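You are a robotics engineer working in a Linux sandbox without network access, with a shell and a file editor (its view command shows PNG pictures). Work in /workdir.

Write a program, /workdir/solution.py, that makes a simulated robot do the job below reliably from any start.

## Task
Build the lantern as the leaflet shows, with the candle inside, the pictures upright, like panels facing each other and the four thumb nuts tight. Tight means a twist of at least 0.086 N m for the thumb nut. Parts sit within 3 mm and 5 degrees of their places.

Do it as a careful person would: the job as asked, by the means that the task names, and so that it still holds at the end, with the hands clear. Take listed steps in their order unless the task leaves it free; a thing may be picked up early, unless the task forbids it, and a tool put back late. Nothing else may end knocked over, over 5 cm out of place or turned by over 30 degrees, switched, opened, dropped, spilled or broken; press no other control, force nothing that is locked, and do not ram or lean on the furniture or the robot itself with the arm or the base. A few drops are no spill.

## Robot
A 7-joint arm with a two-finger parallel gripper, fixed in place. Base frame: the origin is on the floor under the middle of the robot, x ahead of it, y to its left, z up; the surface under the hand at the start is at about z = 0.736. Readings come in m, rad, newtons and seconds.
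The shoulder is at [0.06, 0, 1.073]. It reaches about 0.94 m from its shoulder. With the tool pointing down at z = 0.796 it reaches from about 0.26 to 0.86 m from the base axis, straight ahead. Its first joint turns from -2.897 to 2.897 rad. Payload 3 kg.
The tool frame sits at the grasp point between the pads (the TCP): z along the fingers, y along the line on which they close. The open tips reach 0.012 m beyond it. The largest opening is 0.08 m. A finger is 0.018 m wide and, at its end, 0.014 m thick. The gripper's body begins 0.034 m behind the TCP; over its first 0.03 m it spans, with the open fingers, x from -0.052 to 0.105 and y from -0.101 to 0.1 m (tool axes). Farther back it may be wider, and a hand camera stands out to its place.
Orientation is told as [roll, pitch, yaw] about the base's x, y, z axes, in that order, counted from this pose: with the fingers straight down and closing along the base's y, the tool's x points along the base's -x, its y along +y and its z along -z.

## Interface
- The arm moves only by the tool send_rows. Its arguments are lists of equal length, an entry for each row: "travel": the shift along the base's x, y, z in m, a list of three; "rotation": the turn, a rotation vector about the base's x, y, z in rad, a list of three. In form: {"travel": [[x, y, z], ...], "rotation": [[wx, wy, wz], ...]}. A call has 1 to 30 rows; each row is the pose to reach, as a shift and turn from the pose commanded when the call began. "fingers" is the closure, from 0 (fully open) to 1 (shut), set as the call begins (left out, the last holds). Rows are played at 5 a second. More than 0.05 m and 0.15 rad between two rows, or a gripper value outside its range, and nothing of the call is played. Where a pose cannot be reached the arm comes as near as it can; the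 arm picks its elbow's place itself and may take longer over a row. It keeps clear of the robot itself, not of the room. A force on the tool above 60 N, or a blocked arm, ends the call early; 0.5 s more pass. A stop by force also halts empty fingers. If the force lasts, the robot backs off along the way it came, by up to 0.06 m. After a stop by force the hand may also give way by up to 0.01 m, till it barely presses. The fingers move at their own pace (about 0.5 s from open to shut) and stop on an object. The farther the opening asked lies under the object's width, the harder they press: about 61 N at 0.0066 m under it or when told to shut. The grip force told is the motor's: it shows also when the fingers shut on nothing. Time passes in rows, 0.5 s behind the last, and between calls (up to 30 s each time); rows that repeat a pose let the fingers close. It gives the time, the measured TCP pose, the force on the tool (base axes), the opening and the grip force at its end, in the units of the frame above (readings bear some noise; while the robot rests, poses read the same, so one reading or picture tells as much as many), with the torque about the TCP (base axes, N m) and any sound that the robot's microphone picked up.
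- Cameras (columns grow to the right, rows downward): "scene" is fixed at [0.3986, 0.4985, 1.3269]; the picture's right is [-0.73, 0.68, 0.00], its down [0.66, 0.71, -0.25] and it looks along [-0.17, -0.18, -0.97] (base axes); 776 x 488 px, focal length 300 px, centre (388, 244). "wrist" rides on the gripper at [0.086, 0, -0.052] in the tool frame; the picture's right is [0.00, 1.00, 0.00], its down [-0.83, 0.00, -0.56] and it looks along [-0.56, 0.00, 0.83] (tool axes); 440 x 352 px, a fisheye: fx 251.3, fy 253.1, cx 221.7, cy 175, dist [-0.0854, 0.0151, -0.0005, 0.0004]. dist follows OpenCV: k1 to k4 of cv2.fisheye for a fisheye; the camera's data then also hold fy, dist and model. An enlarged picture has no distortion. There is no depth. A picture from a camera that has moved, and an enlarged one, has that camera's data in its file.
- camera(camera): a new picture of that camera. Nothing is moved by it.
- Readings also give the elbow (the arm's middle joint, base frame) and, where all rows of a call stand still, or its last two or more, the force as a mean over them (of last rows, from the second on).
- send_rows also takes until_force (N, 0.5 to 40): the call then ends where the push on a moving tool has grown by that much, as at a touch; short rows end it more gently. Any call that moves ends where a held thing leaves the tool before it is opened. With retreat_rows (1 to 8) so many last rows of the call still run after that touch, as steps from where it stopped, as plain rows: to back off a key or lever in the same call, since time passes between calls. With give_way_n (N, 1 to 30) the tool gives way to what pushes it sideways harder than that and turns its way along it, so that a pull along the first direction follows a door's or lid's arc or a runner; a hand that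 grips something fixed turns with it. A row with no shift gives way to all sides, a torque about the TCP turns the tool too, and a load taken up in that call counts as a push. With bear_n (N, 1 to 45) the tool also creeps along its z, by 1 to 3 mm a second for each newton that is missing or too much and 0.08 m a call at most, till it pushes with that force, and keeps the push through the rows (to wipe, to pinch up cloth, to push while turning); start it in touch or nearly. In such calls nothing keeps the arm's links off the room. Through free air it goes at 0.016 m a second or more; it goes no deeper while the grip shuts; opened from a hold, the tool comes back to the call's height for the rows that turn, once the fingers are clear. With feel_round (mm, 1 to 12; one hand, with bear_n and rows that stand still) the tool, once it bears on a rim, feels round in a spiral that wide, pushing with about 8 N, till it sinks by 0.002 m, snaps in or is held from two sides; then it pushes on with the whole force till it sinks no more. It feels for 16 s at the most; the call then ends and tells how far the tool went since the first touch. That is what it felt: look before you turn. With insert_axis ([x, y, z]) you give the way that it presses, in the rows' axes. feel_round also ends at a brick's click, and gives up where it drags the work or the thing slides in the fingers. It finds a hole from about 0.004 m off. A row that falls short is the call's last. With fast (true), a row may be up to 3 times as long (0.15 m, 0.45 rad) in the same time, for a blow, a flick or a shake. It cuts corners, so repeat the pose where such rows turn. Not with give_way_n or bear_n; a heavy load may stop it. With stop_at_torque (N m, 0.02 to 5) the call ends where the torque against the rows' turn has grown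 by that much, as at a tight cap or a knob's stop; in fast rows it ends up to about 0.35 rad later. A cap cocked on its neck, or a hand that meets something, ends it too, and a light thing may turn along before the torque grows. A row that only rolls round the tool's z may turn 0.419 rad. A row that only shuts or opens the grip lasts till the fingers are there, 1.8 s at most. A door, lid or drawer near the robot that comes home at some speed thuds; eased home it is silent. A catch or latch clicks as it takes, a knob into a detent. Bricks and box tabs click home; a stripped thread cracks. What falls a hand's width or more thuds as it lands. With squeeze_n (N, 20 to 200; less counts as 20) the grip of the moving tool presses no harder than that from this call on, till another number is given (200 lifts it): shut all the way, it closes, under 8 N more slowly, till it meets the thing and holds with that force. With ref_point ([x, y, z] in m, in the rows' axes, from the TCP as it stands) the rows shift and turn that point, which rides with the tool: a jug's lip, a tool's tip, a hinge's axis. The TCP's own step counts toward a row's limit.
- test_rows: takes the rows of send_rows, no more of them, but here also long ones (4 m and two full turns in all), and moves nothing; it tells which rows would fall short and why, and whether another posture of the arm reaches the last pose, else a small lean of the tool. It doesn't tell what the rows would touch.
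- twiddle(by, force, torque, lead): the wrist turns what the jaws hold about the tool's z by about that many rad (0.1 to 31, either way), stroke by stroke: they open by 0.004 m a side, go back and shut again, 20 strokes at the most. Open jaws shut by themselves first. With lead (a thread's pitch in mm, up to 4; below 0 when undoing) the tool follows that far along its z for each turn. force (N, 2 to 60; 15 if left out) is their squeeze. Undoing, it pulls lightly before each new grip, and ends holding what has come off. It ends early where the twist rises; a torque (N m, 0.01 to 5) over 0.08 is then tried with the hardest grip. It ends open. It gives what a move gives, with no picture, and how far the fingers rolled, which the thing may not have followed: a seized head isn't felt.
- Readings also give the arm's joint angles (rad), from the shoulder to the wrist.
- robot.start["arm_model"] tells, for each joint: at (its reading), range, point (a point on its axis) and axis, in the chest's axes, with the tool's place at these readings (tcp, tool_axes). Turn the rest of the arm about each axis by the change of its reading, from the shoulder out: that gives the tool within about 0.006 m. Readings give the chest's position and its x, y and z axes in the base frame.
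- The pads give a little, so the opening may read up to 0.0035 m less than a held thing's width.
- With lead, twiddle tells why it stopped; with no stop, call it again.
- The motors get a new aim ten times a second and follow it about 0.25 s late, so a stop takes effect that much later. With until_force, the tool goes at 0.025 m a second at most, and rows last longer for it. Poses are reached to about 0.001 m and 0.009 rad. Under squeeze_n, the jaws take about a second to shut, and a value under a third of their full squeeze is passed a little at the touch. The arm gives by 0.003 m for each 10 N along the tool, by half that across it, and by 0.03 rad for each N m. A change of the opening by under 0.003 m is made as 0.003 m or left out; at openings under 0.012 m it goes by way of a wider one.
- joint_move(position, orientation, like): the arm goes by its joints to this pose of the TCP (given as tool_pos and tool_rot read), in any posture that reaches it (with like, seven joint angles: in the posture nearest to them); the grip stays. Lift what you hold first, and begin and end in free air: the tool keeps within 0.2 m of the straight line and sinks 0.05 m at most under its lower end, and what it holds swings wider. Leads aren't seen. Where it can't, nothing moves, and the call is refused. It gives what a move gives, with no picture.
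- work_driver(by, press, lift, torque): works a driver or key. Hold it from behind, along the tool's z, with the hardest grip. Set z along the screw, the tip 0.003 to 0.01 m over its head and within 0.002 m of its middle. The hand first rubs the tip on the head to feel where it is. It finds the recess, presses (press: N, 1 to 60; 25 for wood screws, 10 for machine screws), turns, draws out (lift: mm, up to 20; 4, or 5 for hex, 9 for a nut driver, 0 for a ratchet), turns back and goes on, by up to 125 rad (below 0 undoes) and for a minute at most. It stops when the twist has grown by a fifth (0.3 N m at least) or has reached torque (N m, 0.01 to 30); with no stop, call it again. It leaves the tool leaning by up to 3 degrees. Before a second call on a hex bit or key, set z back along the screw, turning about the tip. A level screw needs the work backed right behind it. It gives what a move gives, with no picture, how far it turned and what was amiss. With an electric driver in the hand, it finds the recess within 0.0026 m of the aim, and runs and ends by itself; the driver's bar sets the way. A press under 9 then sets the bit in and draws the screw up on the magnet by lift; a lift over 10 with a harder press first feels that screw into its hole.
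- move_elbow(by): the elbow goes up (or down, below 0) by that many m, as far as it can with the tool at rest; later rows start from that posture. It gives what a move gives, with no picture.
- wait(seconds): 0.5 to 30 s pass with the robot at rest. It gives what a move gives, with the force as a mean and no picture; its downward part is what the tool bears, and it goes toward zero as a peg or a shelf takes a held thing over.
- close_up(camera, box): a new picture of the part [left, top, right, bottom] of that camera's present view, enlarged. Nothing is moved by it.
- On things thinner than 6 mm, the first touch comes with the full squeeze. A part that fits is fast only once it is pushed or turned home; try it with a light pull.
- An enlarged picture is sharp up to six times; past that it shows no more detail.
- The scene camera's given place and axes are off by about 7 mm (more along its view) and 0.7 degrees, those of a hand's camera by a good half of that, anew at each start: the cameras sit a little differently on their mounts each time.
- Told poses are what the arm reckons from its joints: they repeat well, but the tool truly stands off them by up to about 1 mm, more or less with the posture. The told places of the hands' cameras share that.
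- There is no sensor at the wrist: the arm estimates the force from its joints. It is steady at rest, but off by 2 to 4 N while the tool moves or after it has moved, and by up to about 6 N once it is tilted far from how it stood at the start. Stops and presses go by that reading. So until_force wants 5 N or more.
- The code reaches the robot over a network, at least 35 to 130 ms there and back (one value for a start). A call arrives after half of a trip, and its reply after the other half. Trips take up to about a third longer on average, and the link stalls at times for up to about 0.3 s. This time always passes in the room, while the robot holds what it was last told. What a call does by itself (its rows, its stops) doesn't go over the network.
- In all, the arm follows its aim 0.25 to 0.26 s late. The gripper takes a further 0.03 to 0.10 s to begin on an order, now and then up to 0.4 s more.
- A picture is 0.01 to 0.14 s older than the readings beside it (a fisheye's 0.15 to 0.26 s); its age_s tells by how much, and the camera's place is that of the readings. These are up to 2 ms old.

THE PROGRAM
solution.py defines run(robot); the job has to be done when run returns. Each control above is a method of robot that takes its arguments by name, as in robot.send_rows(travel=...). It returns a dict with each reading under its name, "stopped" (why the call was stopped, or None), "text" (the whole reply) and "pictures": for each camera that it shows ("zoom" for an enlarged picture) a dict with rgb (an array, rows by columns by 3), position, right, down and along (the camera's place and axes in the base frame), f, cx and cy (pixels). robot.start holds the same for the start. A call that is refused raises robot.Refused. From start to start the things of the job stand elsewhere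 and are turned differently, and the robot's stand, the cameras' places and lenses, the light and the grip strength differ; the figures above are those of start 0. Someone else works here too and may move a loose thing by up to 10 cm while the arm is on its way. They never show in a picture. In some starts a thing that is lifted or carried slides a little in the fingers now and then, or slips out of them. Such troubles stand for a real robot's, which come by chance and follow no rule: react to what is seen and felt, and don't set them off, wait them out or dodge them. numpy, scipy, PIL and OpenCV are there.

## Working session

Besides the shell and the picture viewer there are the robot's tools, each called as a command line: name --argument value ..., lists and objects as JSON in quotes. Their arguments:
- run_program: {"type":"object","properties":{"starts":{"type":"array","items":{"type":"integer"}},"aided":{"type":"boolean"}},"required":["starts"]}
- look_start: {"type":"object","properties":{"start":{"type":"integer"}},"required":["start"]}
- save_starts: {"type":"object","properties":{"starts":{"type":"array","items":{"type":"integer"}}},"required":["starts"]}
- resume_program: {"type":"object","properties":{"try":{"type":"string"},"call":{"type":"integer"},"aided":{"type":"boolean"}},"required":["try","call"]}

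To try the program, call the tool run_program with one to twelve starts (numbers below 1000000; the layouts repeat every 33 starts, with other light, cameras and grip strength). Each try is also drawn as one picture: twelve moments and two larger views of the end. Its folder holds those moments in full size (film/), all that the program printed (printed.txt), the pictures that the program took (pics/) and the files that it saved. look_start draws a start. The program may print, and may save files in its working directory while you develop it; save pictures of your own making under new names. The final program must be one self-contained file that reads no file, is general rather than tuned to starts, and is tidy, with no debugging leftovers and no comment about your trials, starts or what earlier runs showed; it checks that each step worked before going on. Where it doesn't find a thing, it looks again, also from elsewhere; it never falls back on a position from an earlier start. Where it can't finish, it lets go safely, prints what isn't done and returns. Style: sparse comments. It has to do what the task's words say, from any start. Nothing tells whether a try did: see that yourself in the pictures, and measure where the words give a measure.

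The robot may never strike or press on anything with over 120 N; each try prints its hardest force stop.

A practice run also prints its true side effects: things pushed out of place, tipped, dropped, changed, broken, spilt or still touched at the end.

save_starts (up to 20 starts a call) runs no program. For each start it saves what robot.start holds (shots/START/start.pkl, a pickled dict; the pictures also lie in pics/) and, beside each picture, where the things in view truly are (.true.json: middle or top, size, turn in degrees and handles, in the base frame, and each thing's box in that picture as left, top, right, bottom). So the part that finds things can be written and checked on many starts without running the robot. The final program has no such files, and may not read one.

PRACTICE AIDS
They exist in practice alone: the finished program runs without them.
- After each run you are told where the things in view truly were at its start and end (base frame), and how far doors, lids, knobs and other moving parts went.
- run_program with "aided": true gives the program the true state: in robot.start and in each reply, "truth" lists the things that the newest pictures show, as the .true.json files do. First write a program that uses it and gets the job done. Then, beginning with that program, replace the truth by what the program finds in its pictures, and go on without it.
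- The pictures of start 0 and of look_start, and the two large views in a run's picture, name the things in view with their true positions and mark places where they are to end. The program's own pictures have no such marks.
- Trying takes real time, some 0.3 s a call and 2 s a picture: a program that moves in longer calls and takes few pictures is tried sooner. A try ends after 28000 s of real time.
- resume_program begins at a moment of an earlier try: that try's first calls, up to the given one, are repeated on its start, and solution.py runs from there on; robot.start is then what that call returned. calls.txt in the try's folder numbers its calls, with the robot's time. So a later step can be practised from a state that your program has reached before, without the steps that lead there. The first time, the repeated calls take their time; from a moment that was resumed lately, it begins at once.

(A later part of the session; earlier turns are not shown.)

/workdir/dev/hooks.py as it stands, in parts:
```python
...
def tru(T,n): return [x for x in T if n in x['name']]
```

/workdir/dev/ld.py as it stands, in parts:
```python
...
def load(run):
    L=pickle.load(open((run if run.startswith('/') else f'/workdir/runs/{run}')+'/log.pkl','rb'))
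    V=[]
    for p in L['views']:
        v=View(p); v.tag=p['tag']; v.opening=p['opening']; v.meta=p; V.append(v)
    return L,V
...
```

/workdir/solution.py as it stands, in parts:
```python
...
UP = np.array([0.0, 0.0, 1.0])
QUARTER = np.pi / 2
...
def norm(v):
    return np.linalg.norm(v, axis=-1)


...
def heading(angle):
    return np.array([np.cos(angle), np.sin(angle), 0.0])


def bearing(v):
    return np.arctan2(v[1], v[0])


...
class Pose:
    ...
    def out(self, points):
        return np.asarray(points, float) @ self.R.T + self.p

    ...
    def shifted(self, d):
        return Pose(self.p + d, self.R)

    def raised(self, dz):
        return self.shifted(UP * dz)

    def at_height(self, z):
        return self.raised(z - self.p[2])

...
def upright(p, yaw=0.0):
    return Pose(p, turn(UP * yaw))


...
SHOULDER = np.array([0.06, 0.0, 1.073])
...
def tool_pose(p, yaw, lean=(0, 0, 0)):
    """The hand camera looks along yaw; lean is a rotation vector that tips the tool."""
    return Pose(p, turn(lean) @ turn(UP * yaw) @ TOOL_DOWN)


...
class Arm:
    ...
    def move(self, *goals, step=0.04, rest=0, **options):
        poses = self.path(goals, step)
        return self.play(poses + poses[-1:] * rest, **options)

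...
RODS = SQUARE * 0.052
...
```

```bash
cd /workdir && ls -la . src dev && cat src/10_geom.py src/20_arm.py
```

```text
.:
total 68
drwxr-xr-x  9 agent agent  4096 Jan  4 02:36 .
drwxr-xr-x 22 root  root   4096 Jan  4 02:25 ..
drwxr-xr-x  2 agent agent  4096 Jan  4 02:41 dev
drwxr-xr-x  2 agent agent  4096 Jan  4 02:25 pics
drwxr-xr-x 22 agent agent  4096 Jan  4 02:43 runs
drwxr-xr-x 38 agent agent  4096 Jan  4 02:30 shots
-rw-r--r--  1 agent agent 28039 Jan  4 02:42 solution.py
drwxr-xr-x  2 agent agent  4096 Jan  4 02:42 src
drwxr-xr-x  3 agent agent  4096 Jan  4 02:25 start0
drwxr-xr-x  2 agent agent  4096 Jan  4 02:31 v

dev:
total 48
drwxr-xr-x 2 agent agent 4096 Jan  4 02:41 .
drwxr-xr-x 9 agent agent 4096 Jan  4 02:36 ..
-rw-r--r-- 1 agent agent 1623 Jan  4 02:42 e1.py
-rw-r--r-- 1 agent agent  480 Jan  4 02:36 hooks.py
-rw-r--r-- 1 agent agent 1273 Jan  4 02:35 lay.py
-rw-r--r-- 1 agent agent  610 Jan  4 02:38 ld.py
-rw-r--r-- 1 agent agent 2798 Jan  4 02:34 lib0.py
-rw-r--r-- 1 agent agent  832 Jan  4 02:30 mont.py
-rw-r--r-- 1 agent agent  706 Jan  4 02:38 t1.py
-rw-r--r-- 1 agent agent 2919 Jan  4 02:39 t2.py
-rw-r--r-- 1 agent agent 1953 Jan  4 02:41 t3.py
-rw-r--r-- 1 agent agent  521 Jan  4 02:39 viz.py

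src:
total 44
drwxr-xr-x 2 agent agent 4096 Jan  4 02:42 .
drwxr-xr-x 9 agent agent 4096 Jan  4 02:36 ..
-rw-r--r-- 1 agent agent 2462 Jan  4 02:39 10_geom.py
-rw-r--r-- 1 agent agent 8684 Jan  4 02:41 20_arm.py
-rw-r--r-- 1 agent agent 8258 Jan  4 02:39 25_fit.py
-rw-r--r-- 1 agent agent 3991 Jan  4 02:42 27_parts.py
-rw-r--r-- 1 agent agent 2541 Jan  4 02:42 30_calib.py
import copy
import itertools
from functools import cached_property

import cv2
import numpy as np
from scipy import ndimage
from scipy.optimize import least_squares
from scipy.spatial import ConvexHull, cKDTree
from scipy.spatial.transform import Rotation

UP = np.array([0.0, 0.0, 1.0])
QUARTER = np.pi / 2


class Trouble(Exception):
    """A step did not work out."""


# ---------------------------------------------------------------- geometry

def unit(v):
    v = np.asarray(v, float)
    return v / (np.linalg.norm(v, axis=-1, keepdims=True) + 1e-12)


def norm(v):
    return np.linalg.norm(v, axis=-1)


def wrap(angle, period=2 * np.pi):
    return (angle + period / 2) % period - period / 2


def turn(vector):
    return cv2.Rodrigues(np.asarray(vector, float))[0]


def turn_of(matrix):
    return Rotation.from_matrix(matrix).as_rotvec()


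def heading(angle):
    return np.array([np.cos(angle), np.sin(angle), 0.0])


def bearing(v):
    return np.arctan2(v[1], v[0])


def swing(a, b):
    """The shortest turn that takes direction a to direction b, as a rotation vector."""
    axis = np.cross(a, b)
    return unit(axis) * np.arctan2(norm(axis), np.dot(a, b))


def grid(*axes):
    return np.stack(np.meshgrid(*axes, indexing="ij"), -1).reshape(-1, len(axes)).astype(float)


class Pose:
    def __init__(self, p=(0, 0, 0), R=None):
        self.p = np.array(p, float)
        self.R = np.eye(3) if R is None else np.array(R, float)

    def __matmul__(self, other):
        return Pose(self.out(other.p), self.R @ other.R)

    def out(self, points):
        return np.asarray(points, float) @ self.R.T + self.p

    def into(self, points):
        return (np.asarray(points, float) - self.p) @ self.R

    def inv(self):
        return Pose(-self.p @ self.R, self.R.T)

    def shifted(self, d):
        return Pose(self.p + d, self.R)

    def raised(self, dz):
        return self.shifted(UP * dz)

    def at_height(self, z):
        return self.raised(z - self.p[2])

    def turned(self, vector, about=None):
        about = self.p if about is None else about
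        R = turn(vector)
        return Pose(about + R @ (self.p - about), R @ self.R)

    @property
    def axis(self):
        return self.R[:, 2]

    @property
    def yaw(self):
        return bearing(self.R[:, 0])

    @property
    def tilt(self):
        return np.arccos(np.clip(self.R[2, 2], -1, 1))


def upright(p, yaw=0.0):
    return Pose(p, turn(UP * yaw))


# ---------------------------------------------------------------- arm and hand camera

SHOULDER = np.array([0.06, 0.0, 1.073])
TOOL_DOWN = np.diag([-1.0, 1.0, -1.0])
UPPER_ARM, FOREARM = 0.3266, 0.3928
ROLL_MIDDLE, ROLL_HALF = 0.785, 2.86
MOUNT = Pose([0.0862, 0, -0.0525], turn([0, -0.5969, 0]) @ turn(UP * QUARTER))


def tool_pose(p, yaw, lean=(0, 0, 0)):
    """The hand camera looks along yaw; lean is a rotation vector that tips the tool."""
    return Pose(p, turn(lean) @ turn(UP * yaw) @ TOOL_DOWN)


def yaw_and_lean(tool):
    """Inverse of tool_pose, with the yaw on the branch that the last joint can reach."""
    lean = swing(-UP, tool.axis)
    yaw = bearing(-(turn(-lean) @ tool.R)[:, 0])
    middle = bearing(tool.p - SHOULDER) + ROLL_MIDDLE
    return middle + wrap(yaw - middle), lean


def posture(tool):
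    """Wrist, elbow, the last joint's angle from mid range and the wrist's bend, elbow up."""
    flange = tool.out([0, 0, -0.207])
    forearm = unit(flange - SHOULDER) - 0.3 * UP
    for _ in range(4):
        side = unit(forearm - (forearm @ tool.axis) * tool.axis)
        wrist = flange - 0.088 * side
        span = wrist - SHOULDER
        ahead, length = heading(bearing(span)), min(norm(span), UPPER_ARM + FOREARM - 1e-4)
        dip = np.arccos((FOREARM ** 2 + length ** 2 - UPPER_ARM ** 2) / (2 * FOREARM * length))
        slope = np.arctan2(span[2], span @ ahead) - dip
        forearm = np.cos(slope - 0.212) * ahead + np.sin(slope - 0.212) * UP
    elbow = wrist - FOREARM * (np.cos(slope) * ahead + np.sin(slope) * UP)
    roll = wrap(np.arctan2(-side @ tool.R[:, 1], -side @ tool.R[:, 0]) - ROLL_MIDDLE)
    return wrist, elbow, roll, np.arccos(forearm @ tool.axis)


def reachable(tool, stretch=0.705):
    wrist, _, roll, bend = posture(tool)
    return 0.24 < norm(wrist - SHOULDER) < stretch and abs(roll) < ROLL_HALF - 0.12 and bend > 0.3


class View:
    """A pinhole picture with the pose of its camera."""

    def __init__(self, picture, correction=Pose()):
        self.rgb = np.ascontiguousarray(picture["rgb"], np.uint8)
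        self.f = picture["f"]
        self.centre = np.array([picture["cx"], picture["cy"]]) - 0.5
        axes = np.array([picture["right"], picture["down"], picture["along"]]).T
        self.told = Pose(picture["position"], Rotation.from_matrix(axes).as_matrix())
        self.eye = self.told @ correction
        self.tool = self.told @ MOUNT.inv()
        self.opening = 0.08

    def project(self, points):
        c = self.eye.into(points)
        return c[..., :2] / np.maximum(c[..., 2:], 1e-3) * self.f + self.centre

    def rays(self, pixels):
        flat = (np.asarray(pixels, float) - self.centre) / self.f
        return unit(np.concatenate([flat, np.ones_like(flat[..., :1])], -1)) @ self.eye.R.T

    def on_level(self, pixels, z):
        rays = self.rays(pixels)
        return self.eye.p + rays * (z - self.eye.p[2]) / np.minimum(rays[..., 2:], -1e-3)

    def covers(self, pixels, margin=1):
        return np.all((pixels >= margin) & (pixels <= np.array(self.rgb.shape[1::-1]) - 1 - margin), -1)

    def colours(self, points):
        column, row = np.moveaxis(np.clip(np.rint(self.project(points)), 0, len(self.rgb) - 1).astype(int), -1, 0)
        return self.smooth[row, column]

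    def in_hand(self):
        """The same picture, placed in the tool's frame."""
        view = copy.copy(self)
        view.eye, view.tool = self.tool.inv() @ self.eye, Pose()
        return view

    @cached_property
    def smooth(self):
        return cv2.GaussianBlur(self.rgb.astype(np.float32), (0, 0), 0.9)

    @cached_property
    def edges(self):
        """Edge points to a fraction of a pixel, and the angles of their normals."""
        image = np.sqrt(self.smooth + 60)
        gx, gy = cv2.Scharr(image, -1, 1, 0) / 32, cv2.Scharr(image, -1, 0, 1) / 32
        xx, xy, yy = (gx * gx).sum(2), (gx * gy).sum(2), (gy * gy).sum(2)
        strength = np.sqrt((xx + yy + np.hypot(xx - yy, 2 * xy)) / 2)
        at = np.argwhere(strength > max(0.04, 3.3 * np.percentile(strength, 25))).T
        peak, angle = strength[tuple(at)], np.arctan2(2 * xy, xx - yy)[tuple(at)] / 2
        step = np.array([np.sin(angle), np.cos(angle)])
        ahead, behind = (ndimage.map_coordinates(strength, at + s * step, order=1, cval=99) for s in (1, -1))
        keep = (peak > ahead) & (peak >= behind)
        ridges = np.zeros(strength.shape, np.uint8)
        ridges[tuple(at[:, keep])] = 1
        chain = cv2.connectedComponents(ridges)[1][tuple(at)]
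        keep &= np.bincount(chain, peak)[chain] > 0.7
        shift = (ahead - behind)[keep] / (2 * (2 * peak - ahead - behind)[keep])
        return (at[:, keep] + shift * step[:, keep]).T[:, ::-1], angle[keep]

    @cached_property
    def edge_maps(self):
        """For eight directions, each pixel's distance to the nearest such edge point and its number."""
        pixels, angle = self.edges
        column, row = np.rint(pixels).astype(int).T
        distance, number = [], []
        for direction in np.arange(8) * np.pi / 8:
            chosen = np.flatnonzero(np.abs(wrap(angle - direction, np.pi)) < 0.4)
            owner = np.full(self.rgb.shape[:2], -1, np.int32)
            owner[row[chosen], column[chosen]] = chosen
            far, label = cv2.distanceTransformWithLabels(np.uint8(owner < 0), cv2.DIST_L2, 5, labelType=cv2.DIST_LABEL_PIXEL)
            distance.append(np.minimum(far, 999).astype(np.float16))
            number.append(np.r_[0, owner[owner >= 0]].astype(np.uint16)[label])
        return np.array(distance), np.array(number)


class Arm:
    def __init__(self, robot):
        self.robot = robot
        self.lens = robot.start["pictures"]["wrist"]
        self.correction = Pose()
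        self.note(robot.start)
        self.aim = self.tool

    def note(self, reply):
        self.reply = reply
        self.tool = Pose(reply["tool_pos"], Rotation.from_euler("xyz", reply["tool_rot"]).as_matrix() @ TOOL_DOWN)
        self.opening = reply["grip_width"]
        self.force = np.array(reply.get("mean force", reply["contact_force"]))

    def rows(self, poses):
        return dict(travel=[(q.p - self.aim.p).tolist() for q in poses],
                    rotation=[turn_of(q.R @ self.aim.R.T).tolist() for q in poses])

    def play(self, poses, **options):
        for i in range(0, len(poses), 30):
            batch = poses[i:i + 30]
            self.note(self.robot.send_rows(**self.rows(batch), **options))
            if self.reply["stopped"]:
                self.aim = self.tool
                return self.reply["stopped"]
            self.aim = batch[-1]
        return None

    def path(self, goals, step):
        poses, here = [], self.aim
        for goal in goals:
            (yaw0, lean0), (yaw1, lean1) = yaw_and_lean(here), yaw_and_lean(goal)
            angle = np.hypot(yaw1 - yaw0, norm(lean1 - lean0))
            count = int(max(norm(goal.p - here.p) / step, angle / 0.11)) + 1
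            poses += [tool_pose(here.p + t * (goal.p - here.p), yaw0 + t * (yaw1 - yaw0), lean0 + t * (lean1 - lean0))
                      for t in np.arange(1, count + 1) / count]
            here = goal
        return poses

    def move(self, *goals, step=0.04, rest=0, **options):
        poses = self.path(goals, step)
        return self.play(poses + poses[-1:] * rest, **options)

    def lens_pixel(self, flat):
        radius = norm(flat) + 1e-9
        angle = np.arctan(radius)
        bent = angle * (1 + sum(k * angle ** (2 * i + 2) for i, k in enumerate(self.lens["dist"])))
        return flat * bent / radius * [self.lens["f"], self.lens["fy"]] + [self.lens["cx"], self.lens["cy"]]

    def shoot(self, box):
        reply = self.robot.close_up(camera="wrist", box=[int(b) for b in box])
        view = View(reply["pictures"]["zoom"], self.correction)
        view.opening = self.opening
        self.tool = view.tool
        return view

    def look(self, points, margin=0.01):
        """An enlarged picture of the hand camera that shows these points."""
        c = (self.tool @ MOUNT @ self.correction).into(np.atleast_2d(points))
        depth = np.maximum(c[:, 2:], 0.03)
        low, high = ((c[:, :2] - margin) / depth).min(0), ((c[:, :2] + margin) / depth).max(0)
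        middle, half = (low + high) / 2, np.maximum((high - low) / 2, 0.14)
        k = np.array([self.lens_pixel(middle + half * s) for s in grid([-1, 1], [-1, 1])])
        left, top = np.clip([k[:2, 0].max(), k[::2, 1].max()], 0, [400, 312])
        right, bottom = np.clip([k[2:, 0].min(), k[1::2, 1].min()], [left + 30, top + 30], [440, 352])
        return self.shoot(np.round([left, top, right, bottom]))
```

```bash
cd /workdir && cat src/25_fit.py src/27_parts.py src/30_calib.py
```

```text
# ---------------------------------------------------------------- shapes and their fit to pictures

SQUARE = np.array([[1, 1, 0], [-1, 1, 0], [-1, -1, 0], [1, -1, 0]], float)


def circle(radius, z, count=24):
    return np.array([radius * heading(a) + z * UP for a in np.arange(count) * 2 * np.pi / count])


class Shape:
    """Sampled edges, turned surfaces with moving outlines, and convex solids that hide things."""

    def __init__(self, spacing):
        self.spacing = spacing
        self.points, self.tangents = np.zeros((0, 3)), np.zeros((0, 3))
        self.turned = np.zeros((0, 5))
        self.solids = []

    def line(self, a, b, spacing=None):
        a, b = np.array(a, float), np.array(b, float)
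        count = max(2, round(norm(b - a) / (spacing or self.spacing)))
        self.points = np.vstack([self.points, a + np.outer((np.arange(count) + 0.5) / count, b - a)])
        self.tangents = np.vstack([self.tangents, np.tile(unit(b - a), (count, 1))])

    def loop(self, corners, spacing=None):
        for a, b in zip(corners, np.roll(corners, -1, 0)):
            self.line(a, b, spacing)

    def ring(self, radius, z, count, at=(0, 0, 0)):
        self.points = np.vstack([self.points, circle(radius, z, count) + at])
        self.tangents = np.vstack([self.tangents, np.cross(UP, circle(1, 0, count))])

    def solid(self, corners):
        self.solids.append((np.array(corners), np.unique(ConvexHull(corners).equations.round(7), axis=0)))

    def block(self, low, high):
        self.solid(grid(*zip(low, high)))

    def lathe(self, profile, at=(0, 0, 0), spacing=None):
        for (r0, z0), (r1, z1) in zip(profile, profile[1:]):
            count = round((z1 - z0) / (spacing or self.spacing))
            for t in (np.arange(count) + 0.5) / max(count, 1):
                row = [at[0], at[1], z0 + t * (z1 - z0), r0 + t * (r1 - r0), (r1 - r0) / (z1 - z0)]
                self.turned = np.vstack([self.turned, row])
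        self.solid(np.vstack([circle(r, z, 16) for r, z in profile]) + at)

    @cached_property
    def corners(self):
        return np.vstack([corners for corners, _ in self.solids])

    def outline(self, eye):
        centre, radius, slope = self.turned[:, :3], self.turned[:, 3:4], self.turned[:, 4:]
        sight = (eye - centre) * [1, 1, 0]
        cosine = (radius + slope * (eye[2] - centre[:, 2:])) / (norm(sight)[:, None] + 1e-9)
        seen = np.abs(cosine[:, 0]) < 0.95
        points, tangents = [self.points], [self.tangents]
        for side in (1, -1):
            outward = cosine * unit(sight) + side * np.sqrt(np.abs(1 - cosine ** 2)) * np.cross(UP, unit(sight))
            points.append((centre + radius * outward)[seen])
            tangents.append(unit(UP + slope * outward)[seen])
        return np.vstack(points), np.vstack(tangents)

    def hides(self, points, eye, margin):
        hidden = np.zeros(len(points), bool)
        for _, planes in self.solids:
            start = points @ planes[:, :3].T + planes[:, 3] - margin
            rate = (eye - points) @ planes[:, :3].T + 1e-12
            cut = -start / rate
            hidden |= np.where(rate < 0, cut, 0).max(1, initial=0) < np.where(rate > 0, cut, 1).min(1, initial=1)
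        return hidden


def finger_shape():
    shape = Shape(0)
    shape.block([-0.009, 0, -0.006], [0.009, 0.0125, 0.0122])
    shape.solid(np.vstack([grid([-0.0105, 0.0105], [0.007, 0.015], [0.003]), grid([-0.0105, 0.0105], [0.012, 0.027], [-0.02, -0.04])]))
    return shape


FINGER = finger_shape()


def in_sight(view, points, others=()):
    """Which points lie in the picture, behind neither the hand nor the other (shape, pose) pairs."""
    seen = view.covers(view.project(points), 3)
    local, eye = view.tool.into(points), view.tool.into(view.eye.p)
    seen &= local[:, 2] - eye[2] > 0.33 * (eye[0] - local[:, 0])
    gap = np.array([0, view.opening / 2, 0])
    for mirror in ([1, 1, 1], [1, -1, 1]):
        seen[seen] = ~FINGER.hides(local[seen] * mirror - gap, eye * mirror - gap, 0.0008)
    for shape, pose in others:
        seen[seen] = ~shape.hides(pose.into(points[seen]), pose.into(view.eye.p), 0.0005)
    return seen


def freedoms(x=0.0, y=0.0, z=0.0, rx=0.0, ry=0.0, rz=0.0):
    """How far a thing may be shifted and turned along its own axes."""
    sizes = np.array([x, y, z, rx, ry, rz])
    return np.diag(sizes)[sizes > 0]


class Trace:
    """A shape's visible edge samples in one view."""

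    def __init__(self, shape, pose, view, others):
        eye = pose.into(view.eye.p)
        points, tangents = shape.outline(eye)
        seen = ~shape.hides(points, eye, -0.00005) & in_sight(view, pose.out(points), others)
        seen &= norm(np.cross(tangents, unit(points - eye))) > 0.2
        self.view, self.points, self.tangents = view, points[seen], tangents[seen]

    def place(self, pose, free, pivot):
        view, world = self.view, pose.out(self.points)
        self.pixels = view.project(world)
        self.normals = unit(view.project(pose.out(self.points + 1e-5 * self.tangents)) - self.pixels) @ [[0, 1], [-1, 0]]
        self.bins = np.rint(bearing(self.normals.T) * 8 / np.pi).astype(int) % 8
        self.scale = view.f / view.eye.into(world)[:, 2]
        flow = free[:, None, :3] + np.cross(free[:, None, 3:], self.points - pivot)
        self.flow = (view.project(pose.out(self.points + 1e-3 * flow)) - self.pixels) * 1e3

    def look_up(self, table, pixels):
        column, row = np.moveaxis(np.clip(np.rint(pixels), 0, table.shape[1] - 1).astype(np.int32), -1, 0)
        return table[self.bins, row, column]

    def votes(self, steps, tolerance):
        distance = self.look_up(self.view.edge_maps[0], self.pixels + np.tensordot(steps, self.flow, 1))
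        return np.maximum(0, 1 - distance / (1.5 + tolerance * self.scale)).sum(-1)

    def misses(self):
        offset = self.view.edges[0][self.look_up(self.view.edge_maps[1], self.pixels)] - self.pixels
        across = np.sum(offset * self.normals, 1)
        return across, np.maximum(np.abs(across), norm(offset) - 1.5)


def fit(shape, pose, views, free, others=(), pivot=(0, 0, 0), step=0.0015, tries=4):
    """The pose within the given freedoms that best explains the edges seen, and the share it explains."""
    pivot = np.array(pivot, float)

    def moved(start, amounts):
        twist = amounts @ free
        return start @ Pose().turned(twist[3:], pivot).shifted(twist[:3])

    def traces_at(at):
        return [t for t in (Trace(shape, at, view, others) for view in views) if len(t.points) and len(t.view.edges[1])]

    def refine(at):
        traces = traces_at(at)
        if sum(len(t.points) for t in traces) < 8:
            return at, 0.0
        for tolerance in step * np.array([1.2, 1.2, 0.8, 0.5, 0.3, 0.2, 0.2]):
            matrix, vector, hits = np.eye(len(free)) * 0.5, np.zeros(len(free)), []
            for t in traces:
                t.place(at, free, pivot)
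                across, distance = t.misses()
                weight = np.maximum(0, 1 - (distance / (1.3 + tolerance * t.scale)) ** 2) ** 2
                slope = np.sum(t.flow * t.normals, 2)
                matrix += (slope * weight) @ slope.T
                vector += (slope * weight) @ across
                hits.append(weight)
            at = moved(at, np.linalg.solve(matrix, vector))
        return at, np.concatenate(hits).mean()

    traces = traces_at(pose)
    if not traces:
        return pose, 0.0
    lever = np.vstack([t.points for t in traces]) - pivot
    spans = np.array([np.percentile(norm(f[:3] + np.cross(f[3:], lever)), 80) for f in free])
    while np.prod(2 * np.rint(spans / step) + 1) > 30000:
        step *= 1.15
    steps = grid(*[np.linspace(-1, 1, 2 * n + 1) * (n > 0) for n in np.rint(spans / step).astype(int)])
    votes = np.zeros(len(steps))
    for t in traces:
        t.place(pose, free, pivot)
        votes += np.concatenate([t.votes(steps[i:i + 2000], step) for i in range(0, len(steps), 2000)])
    results = []
    while len(results) < tries and votes.max() >= 0:
        best = steps[votes.argmax()]
        results.append(refine(moved(pose, best)))
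        votes[norm((steps - best) * spans) < 1.9 * step] = -1
    return max(results, key=lambda result: result[1])


# ---------------------------------------------------------------- the parts, each with its origin under its middle

PLATE, SEAT, ROD_TOP = 0.024, 0.020, 0.162
RODS = SQUARE * 0.052
POST_LENGTH, PANEL_HEIGHT, ROOF_PLATE, BOARD = 0.125, 0.12, 0.008, 0.008
NUT_RADIUS, NUT_BODY = 0.009, 0.016


def box_shape(half, height, spacing):
    shape = Shape(spacing)
    foot = SQUARE * half
    shape.loop(foot + UP * height)
    shape.loop(foot)
    for corner in foot:
        shape.line(corner, corner + UP * height)
    shape.solid(np.vstack([foot, foot + UP * height]))
    return shape


def base_shape():
    shape = box_shape(0.07, PLATE, 0.008)
    shape.ring(0.02, PLATE, 32)
    for rod in RODS:
        shape.loop(rod + SQUARE * 0.0106 + UP * PLATE, 0.004)
        shape.lathe([(0.0028, PLATE), (0.0028, 0.152)], rod)
        shape.lathe([(0.003, 0.152), (0.003, 0.161), (0.002, ROD_TOP)], rod, 0.003)
        shape.ring(0.002, ROD_TOP, 10, rod)
    return shape


def post_shape():
    shape = Shape(0.012)
    side = [[0.01, -0.01, 0], [0.01, -0.0021, 0], [0.0058, -0.0021, 0], [0.0058, 0.0021, 0], [0.01, 0.0021, 0]]
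    section = np.vstack([upright([0, 0, 0], k * QUARTER).out(side) for k in range(4)])
    for z in (0, POST_LENGTH):
        shape.loop(section + UP * z, 0.002)
        shape.ring(0.0033, z, 16)
    for corner in section[np.abs(section).max(1) > 0.009]:
        shape.line(corner, corner + UP * POST_LENGTH)
    shape.block([-0.0058, -0.0058, 0], [0.0058, 0.0058, POST_LENGTH])
    for corner in SQUARE:
        shape.block(corner * 0.0021, corner * 0.01 + UP * POST_LENGTH)
    return shape


def roof_shape():
    shape = box_shape(0.07, ROOF_PLATE, 0.006)
    for rod in RODS:
        shape.ring(0.0036, ROOF_PLATE, 16, rod)
    shape.ring(0.036, ROOF_PLATE, 24)
    shape.solid(np.vstack([circle(0.035, ROOF_PLATE, 12), circle(0.008, 0.02, 12)]))
    shape.lathe([(0.01, 0.027), (0.012, 0.029), (0.012, 0.042), (0.01, 0.045)], spacing=0.006)
    return shape


def candle_shape():
    shape = Shape(0.004)
    shape.lathe([(0.019, 0), (0.019, 0.047)])
    shape.ring(0.019, 0.0, 24)
    shape.ring(0.019, 0.047, 24)
    shape.ring(0.015, 0.0478, 24)
    shape.lathe([(0.002, 0.047), (0.0044, 0.054), (0.0008, 0.066)])
    return shape


def nut_shape():
    shape = Shape(0.0015)
    shape.lathe([(NUT_RADIUS, 0), (NUT_RADIUS, NUT_BODY), (0.0036, 0.021)])
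    shape.lathe([(0.0036, 0.021), (0.0017, 0.024)])
    shape.ring(NUT_RADIUS, 0, 32)
    shape.ring(0.0032, 0, 10)
    shape.ring(NUT_RADIUS, NUT_BODY, 24)
    shape.ring(0.0017, 0.024, 6)
    return shape


def pad_shape():
    shape = Shape(0.0005)
    for side in (1, -1):
        shape.line([0.00875, side * 0.0083, -0.005], [0.00875, side * 0.0083, 0.0095])
        shape.line([0.00875, side * 0.001, 0.0099], [0.00875, side * 0.0125, 0.01])
        shape.line([0.00875, side * 0.007, -0.0056], [0.00875, side * 0.0125, -0.0056])
    return shape


RACK_ROWS = np.arange(4) * 0.045 - 0.0675
RACK_POSTS = [Pose([-0.067, y, BOARD]) for y in RACK_ROWS]
RACK_PANELS = [Pose([0.035, y, BOARD]) for y in RACK_ROWS]


def rack_shape(filled):
    shape = box_shape(0.09, BOARD, 0.02)
    for post, panel in zip(RACK_POSTS, RACK_PANELS):
        shape.block(panel.p - [0.04, 0.009, 0], panel.p + [0.04, 0.009, 0.025])
        shape.block(post.p - [0.003, 0.003, 0], post.p + [0.003, 0.003, 0.025])
        for at, half, height in [(post.p, 0.01, POST_LENGTH), (panel.p, [0.045, 0.0015, 0], PANEL_HEIGHT)] * filled:
            foot = at + SQUARE * half
            shape.loop(foot + UP * height, 0.01)
            for corner in foot:
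                shape.line(corner, corner + UP * height)
            shape.solid(np.vstack([foot, foot + UP * height]))
    return shape


BASE, POST, ROOF, CANDLE, NUT, PADS = base_shape(), post_shape(), roof_shape(), candle_shape(), nut_shape(), pad_shape()
PANEL, RACK, FULL_RACK = box_shape([0.045, 0.0015, 0], PANEL_HEIGHT, 0.004), rack_shape(False), rack_shape(True)


# ---------------------------------------------------------------- camera calibration

def feature_pairs(views):
    """Matched features of all pairs of views, as view numbers and rays in the camera's axes."""
    sift, matcher, found = cv2.SIFT_create(700, contrastThreshold=0.015, enable_precise_upscale=True), cv2.BFMatcher(), []
    for view in views:
        keys, codes = sift.detectAndCompute(cv2.cvtColor(view.rgb, cv2.COLOR_RGB2GRAY), None)
        found.append((view.rays(np.reshape([k.pt for k in keys], (-1, 2))) @ view.eye.R, codes))
    index, rays = [], []
    for i, j in itertools.combinations(range(len(views)), 2):
        if norm(views[i].eye.p - views[j].eye.p) > 0.05 and min(len(found[i][0]), len(found[j][0])) > 5:
            for best, second in matcher.knnMatch(found[i][1], found[j][1], k=2):
                if best.distance < 0.75 * second.distance:
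                    index.append((i, j))
                    rays.append((found[i][0][best.queryIdx], found[j][0][best.trainIdx]))
    return np.array(index, int).reshape(-1, 2), np.reshape(rays, (-1, 2, 3))


def calibrate(views, pad_view):
    """The camera's offset from its told mount, and the points that the views have in common."""
    index, rays = feature_pairs(views)
    places, axes = np.array([v.told.p for v in views])[index], np.array([v.told.R for v in views])[index]

    pads, share = fit(PADS, Pose(), [pad_view.in_hand()], freedoms(0.009, 0.009, 0.009, rx=0.02), step=0.0006)
    pad_middle = np.array([0.00875, 0, 0.002])
    pad_ray = unit(MOUNT.into(pads.out(pad_middle)))

    def pad_miss(x):
        return np.cross(turn(x[3:]) @ pad_ray, MOUNT.into(pad_middle) - x[:3]) * (share > 0.5) / 0.00005

    def meet(x):
        start, way = places + axes @ x[:3], np.einsum("nkij,nkj->nki", axes, rays @ turn(x[3:]).T)
        normal, between = np.cross(way[:, 0], way[:, 1]), start[:, 1] - start[:, 0]
        depth = np.sum(np.cross(between, way[:, 1]) * normal, 1) / (norm(normal) ** 2 + 1e-9)
        return np.sum(between * unit(normal), 1), depth, start[:, 0] + depth[:, None] * way[:, 0]

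    x = np.zeros(6)
    for gate in (0.025, 0.008, 0.003, 0.0012):
        miss, depth, points = meet(x)
        good = (np.abs(miss) < gate) & (depth > 0.12) & (depth < 0.8)
        if good.sum() < 60:
            raise Trouble("the hand camera could not be calibrated")
        x = least_squares(lambda y: np.r_[np.arcsinh(meet(y)[0][good] / gate * 4), pad_miss(y)], x, x_scale=0.001).x
    return Pose(x[:3], turn(x[3:])), meet(x)[2][good]
```

```bash
cd /workdir && cat dev/ld.py dev/viz.py dev/hooks.py dev/e1.py dev/mont.py dev/t3.py
```

```text
import sys,glob,pickle,time
sys.path.insert(0,'/workdir/dev')
from mont import mont
for _f in sorted(glob.glob('/workdir/src/*.py')): exec(compile(open(_f).read(),_f,'exec'))
np.set_printoptions(suppress=True,linewidth=160,precision=4)
def load(run):
    L=pickle.load(open((run if run.startswith('/') else f'/workdir/runs/{run}')+'/log.pkl','rb'))
    V=[]
    for p in L['views']:
        v=View(p); v.tag=p['tag']; v.opening=p['opening']; v.meta=p; V.append(v)
    return L,V
def tru(T,n): return [x for x in T if n in x['name']]
def bgr(v,g=1.0): return cv2.convertScaleAbs(v.rgb[...,::-1].copy(),alpha=g)
from ld import *
def draw(v,items,g=1.4,edges=False,others=()):
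    im=bgr(v,g)
    if edges:
        c,r=np.rint(v.edges[0]).astype(int).T; im[r,c]=(255,160,0)
    for sh,po in items:
        t=Trace(sh,po,v,others)
        if not len(t.points): continue
        t.place(po,freedoms(x=1),np.zeros(3)); d=t.misses()[1]
        for u,e in zip(t.pixels,d): cv2.circle(im,tuple(np.rint(u*16).astype(int)),16,(0,255,0) if e<1.5 else (255,0,255),-1,cv2.LINE_AA,4)
    return im
def setcal(V,c):
    for v in V: v.eye=v.told@c

import pickle as _pk, time as _tm
LOG=[]
_shoot=Arm.shoot
def _sh(self,box):
    v=_shoot(self,box)
    LOG.append(dict(rgb=v.rgb,f=v.f,cx=v.centre[0]+.5,cy=v.centre[1]+.5,position=v.told.p,right=v.told.R[:,0],down=v.told.R[:,1],along=v.told.R[:,2],opening=v.opening,tag=TAG[0],q=self.reply['joint angles'],box=list(box)))
    return v
Arm.shoot=_sh
TAG=['']
def save(**k): _pk.dump(dict(views=LOG,**k),open('log.pkl','wb'))
def tru(T,n): return [x for x in T if n in x['name']]
def cam_pose(c,yaw,pitch):
    t=tool_pose([0,0,0],yaw,heading(yaw+QUARTER)*pitch)
    t=t.shifted(c-t.out(MOUNT.p))
    while norm(posture(t)[0]-SHOULDER)>0.69: t=t.shifted(-0.01*heading(bearing(t.p-SHOULDER)))
    while norm((t.p-SHOULDER)[:2])<0.38: t=t.shifted(0.01*heading(bearing(t.p-SHOULDER)))
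    return t
def run(robot):
    a=Arm(robot); T=robot.start['truth']
    red=tru(T,'red')[0]; z=tru(T,'base')[0]['foot_top_z'][0]
    K=upright(red['centre'][:2]+[z],np.radians(red['yaw']))@Pose([-.035,.0687,0])
    def go(t,**k):
        s=a.move(t,rest=5,**k)
        if s or abs(a.reply['joint angles'][2])>1.0 or norm(a.tool.p-t.p)>.002: print(s,a.reply['joint angles'])
    az=bearing(a.tool.p-SHOULDER)
    TAG[0]='wide'
    for d in (0,0.7,-0.7):
        go(tool_pose(SHOULDER+0.42*heading(az+d)+UP*0.02,az+d,heading(az+d+QUARTER)*-0.2)); a.shoot([70,40,374,250])
    TAG[0]='rack'
    c=K.out([.035,-.04,.07])+np.random.randn(3)*[.02,.02,0]; az=bearing(c-SHOULDER)
    for d in (-0.7,0.7):
        go(cam_pose(c+UP*.37-.17*heading(az+d),az+d,0.3)); a.look(c,.2)
    TAG[0]='survey'
    mid=K.out([0.11,-0.1,0])
    for x,y,p in ((-0.1,-0.26,.1),(-0.08,0.03,.1),(0.16,0.1,.1),(0.33,0.01,.1),(0.3,-0.26,.1),(0.11,-0.16,.3)):
        c=K.out([x,y,0.43]); m=bearing(c-SHOULDER)+ROLL_MIDDLE
        yaw=m+np.clip(wrap(bearing(mid-c)-m),-2.5,2.5)
        go(cam_pose(c,yaw,p))
        for b in ([45,25,235,215],[208,25,398,215],[125,140,319,325]): a.shoot(b)
    TAG[0]='finger'
    a.move(a.aim,rest=4,fingers=1); a.look(a.tool.out([0.009,0,0.002]),0.018)
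    save(truth=T,start={k:v for k,v in robot.start.items()})
import cv2, numpy as np, sys
def mont(ims, cols, out, scale=1.0, labels=None):
    ims=[cv2.imread(i) if isinstance(i,str) else i for i in ims]
    ims=[cv2.resize(i,None,fx=scale,fy=scale,interpolation=cv2.INTER_AREA if scale<1 else cv2.INTER_CUBIC) for i in ims]
    h=max(i.shape[0] for i in ims); w=max(i.shape[1] for i in ims)
    rows=(len(ims)+cols-1)//cols
    M=np.zeros((rows*h,cols*w,3),np.uint8)
    for k,i in enumerate(ims):
        if i.ndim==2: i=cv2.cvtColor(i,cv2.COLOR_GRAY2BGR)
        i=i.copy()
        if labels: cv2.putText(i,str(labels[k]),(4,16),0,0.55,(0,255,255),2)
        M[k//cols*h:k//cols*h+i.shape[0],k%cols*w:k%cols*w+i.shape[1]]=i
    cv2.imwrite(out,M)
if __name__=='__main__':
    mont(sys.argv[4:],int(sys.argv[2]),sys.argv[1],float(sys.argv[3]),[s.split('/')[-1][:-4] for s in sys.argv[4:]])
from viz import *
def rect(v,pose,xr,yr,s,g=1.5):
    xs=np.arange(*xr,s); ys=np.arange(*yr,s)[::-1]
    X,Y=np.meshgrid(xs,ys); uv=v.project(pose.out(np.stack([X,Y,0*X],-1))).astype(np.float32)
    im=cv2.remap(bgr(v,g),uv[...,0],uv[...,1],1)
    st=0.005 if xr[1]-xr[0]<.06 else 0.01 if xr[1]-xr[0]<.14 else 0.02 if xr[1]-xr[0]<.3 else .05
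    o=im.copy()
    for x in np.arange(np.ceil(xr[0]/st),xr[1]/st)*st:
        c=int(round((x-xs[0])/s)); cv2.line(o,(c,0),(c,999),(255,255,0),1); cv2.putText(im,'%.0f'%(x*1e3),(c+1,10),0,.33,(0,255,255))
    for y in np.arange(np.ceil(yr[0]/st),yr[1]/st)*st:
        c=int(round((ys[0]-y)/s)); cv2.line(o,(0,c),(999,c),(255,255,0),1); cv2.putText(im,'%.0f'%(y*1e3),(0,c-1),0,.33,(0,255,255))
    return cv2.addWeighted(im,.78,o,.22,0)
def facing(v,p):
    d=unit((v.eye.p-p)*[1,1,0]); return Pose(p,np.array([np.cross(UP,d),UP,d]).T)
if __name__=='__main__':
  ims=[]
  for run in ('009_start4','009_start18','009_start22'):
    L,V=load(run); setcal(V,Pose(*pickle.load(open(f'/workdir/runs/{run}/cal.pkl','rb')))); T=L['truth']
    v=[v for v in V if v.tag=='finger'][0].in_hand()
    ims.append(rect(v,Pose([0.00875,0,0],np.array([[0,1,0],[0,0,1],[1,0,0]]).T),(-.014,.014),(-.011,.017),.028/440))
  L,V=load('009_start4'); setcal(V,Pose(*pickle.load(open(f'/workdir/runs/009_start4/cal.pkl','rb')))); T=L['truth']
  z=.7438; P=lambda n,i=0:upright(tru(T,n)[i]['centre'][:2]+[z],np.radians(tru(T,n)[i]['yaw']))
  ims.append(rect(V[-1],P('nut',1).raised(.009),(-.018,.018),(-.018,.018),.036/440))
  ims.append(rect(V[-2],facing(V[-2],P('candle').p),(-.045,.045),(-.02,.07),.09/440))
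  ims.append(rect(V[37],facing(V[37],P('roof').p),(-.045,.045),(-.02,.07),.09/440))
  vert=Pose(R=turn([QUARTER,0,0]))
  ims.append(rect(V[45],P('red')@vert.shifted([0,-.0015,0]),(-.068,.068),(-.002,.134),.136/440))
  ims.append(rect(V[5],P('red').raised(.008),(-.14,.08),(-.04,.18),.22/440))
  mont(ims,4,'/workdir/v/a.png')
```

View /workdir/start0/pics/000_scene.png

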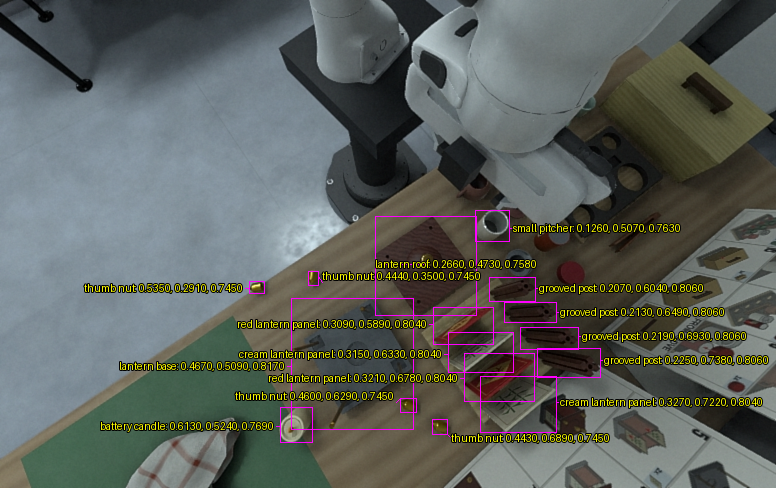

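```bash
cd /workdir && cat dev/lay.py && python3 -c "
import json,glob
for f in sorted(glob.glob('shots/6/pics/*true.json')):
    print(f); 
    for t in json.load(open(f)) if isinstance(json.load(open(f)),list) else [json.load(open(f))]: print(t)
" | cut -c1-400 | head -50
```

```text
import json,numpy as np,cv2,pickle,sys
sys.path.insert(0,'/workdir/dev')
from lib0 import *; from mont import mont
ims=[]
for i in range(33):
    t=json.load(open(f'/workdir/shots/{i}/pics/000_scene.true.json'))['things']
    S=pickle.load(open(f'/workdir/shots/{i}/start.pkl','rb'))['pictures']['scene']
    f=lambda n:[x for x in t if n in x['name']]
    z=f('base')[0]['foot_top_z'][0]; o=np.array(f('red')[0]['centre'][:2]); a=np.radians(f('red')[0]['yaw']); R=rz(a)[:2,:2]
    s=0.0026; W,H=310,290
    g=np.stack(np.meshgrid(np.arange(W)*s-0.3,0.3-np.arange(H)*s),-1).reshape(-1,2)@R.T+o
    uv=proj(S,np.c_[g,np.full(len(g),z)]).reshape(H,W,2).astype(np.float32)
    im=cv2.remap(S['rgb'][...,::-1].copy(),uv[...,0],uv[...,1],1); im=cv2.convertScaleAbs(im,alpha=1.4)
    px=lambda p:tuple(int(v) for v in (((np.array(p[:2])-o)@R+[0.3,-0.3])*[1,-1]/s))
    for x in t:
        c=np.array(x['centre'][:2]); Q=rz(np.radians(x['yaw']))[:2,:2]; h=np.array(x['size'][:2])/2
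        cv2.polylines(im,[np.array([px(c+Q@(h*k)) for k in((1,1),(-1,1),(-1,-1),(1,-1))])],True,(0,255,255) if 'nut' in x['name'] else (255,0,255),1)
    for r in (0.4,0.7,0.79): cv2.circle(im,px([0.06,0]),int(r/s),(255,255,0),1)
    ims.append(im)
mont(ims,6,'/workdir/v/a.png',1,list(range(33)))
shots/6/pics/000_scene.true.json
{'time_s': 0.0, 'things': [{'name': 'lantern base', 'centre': [0.435, -0.742, 0.828], 'size': [0.14, 0.14, 0.162], 'yaw': -14.0, 'tilt': 0, 'foot_top_z': [0.747, 0.909], 'box': [406, 337, 492, 439]}, {'name': 'battery candle', 'centre': [0.252, -0.636, 0.78], 'size': [0.038, 0.038, 0.066], 'yaw': -85.0, 'tilt': 0, 'foot_top_z': [0.747, 0.813], 'box': [332, 344, 354, 369]}, {'name': 'lantern roof',
shots/6/pics/000_wrist.true.json
{'time_s': 0.0, 'things': [{'name': 'lantern base', 'centre': [0.435, -0.742, 0.828], 'size': [0.14, 0.14, 0.162], 'yaw': -14.0, 'tilt': 0, 'foot_top_z': [0.747, 0.909], 'box': [10, 161, 116, 284]}, {'name': 'battery candle', 'centre': [0.252, -0.636, 0.78], 'size': [0.038, 0.038, 0.066], 'yaw': -85.0, 'tilt': 0, 'foot_top_z': [0.747, 0.813], 'box': [73, 91, 112, 131]}, {'name': 'lantern roof', 'c
```

```bash
cd /workdir && cat > dev/e2.py <<'EOF'
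def run(robot):
    a=Arm(robot); T=robot.start['truth']
    def truth(): return robot.close_up(camera='scene',box=[0,0,776,488]).get('truth')
    def P(t): return upright(t['centre'][:2]+[t['foot_top_z'][0]],np.radians(t['yaw']))
    B=P(tru(T,'base')[0]); z=B.p[2]
    rods=B.out(RODS); rod=rods[np.argmin(norm((rods-SHOULDER)[:,:2]))]
    az=bearing(rod-SHOULDER)
    def rep(s): print(s,a.reply['stopped'],np.round((a.tool.p-a.aim.p)*1e3,1),a.force,a.reply['ft_torque'],a.opening,a.reply['finger_force'])
    lean=heading(az+QUARTER)*-0.1
    yaw=bearing(B.p-rod)+QUARTER
    g=tool_pose(rod+UP*0.148,yaw,lean)
    a.move(a.aim.at_height(z+0.3),g.at_height(z+0.3),g.raised(0.04),rest=3); rep('above')
    a.move(g,rest=4,step=0.02); rep('at')
    a.move(g,rest=5,fingers=1); rep('shut')
    a.move(g.raised(0.004),rest=5); rep('lift4')
    print(tru(truth(),'base'))
    a.move(g.raised(0.02),rest=5); rep('lift20')
    print(tru(truth(),'base'))
    a.move(g.raised(0.003),rest=5); rep('lift3')
    g=g.shifted(-0.17*heading(az))
    a.move(g.raised(0.003),rest=3,step=0.01); rep('drag')
    a.move(g,rest=3); rep('down')
    a.move(g,rest=4,fingers=0.5); a.move(g.raised(0.1),rest=3); rep('up')
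    print(tru(truth(),'base'))
EOF
cat > dev/build.sh <<'EOF'
#!/bin/sh
cd /workdir
if [ -z "$1" ]; then cat src/*.py > solution.py; else cat src/*.py dev/hooks.py dev/$1.py > solution.py; fi
python3 -m py_compile solution.py
EOF
chmod +x dev/build.sh; dev/build.sh e2
```

```text
(no output)
```

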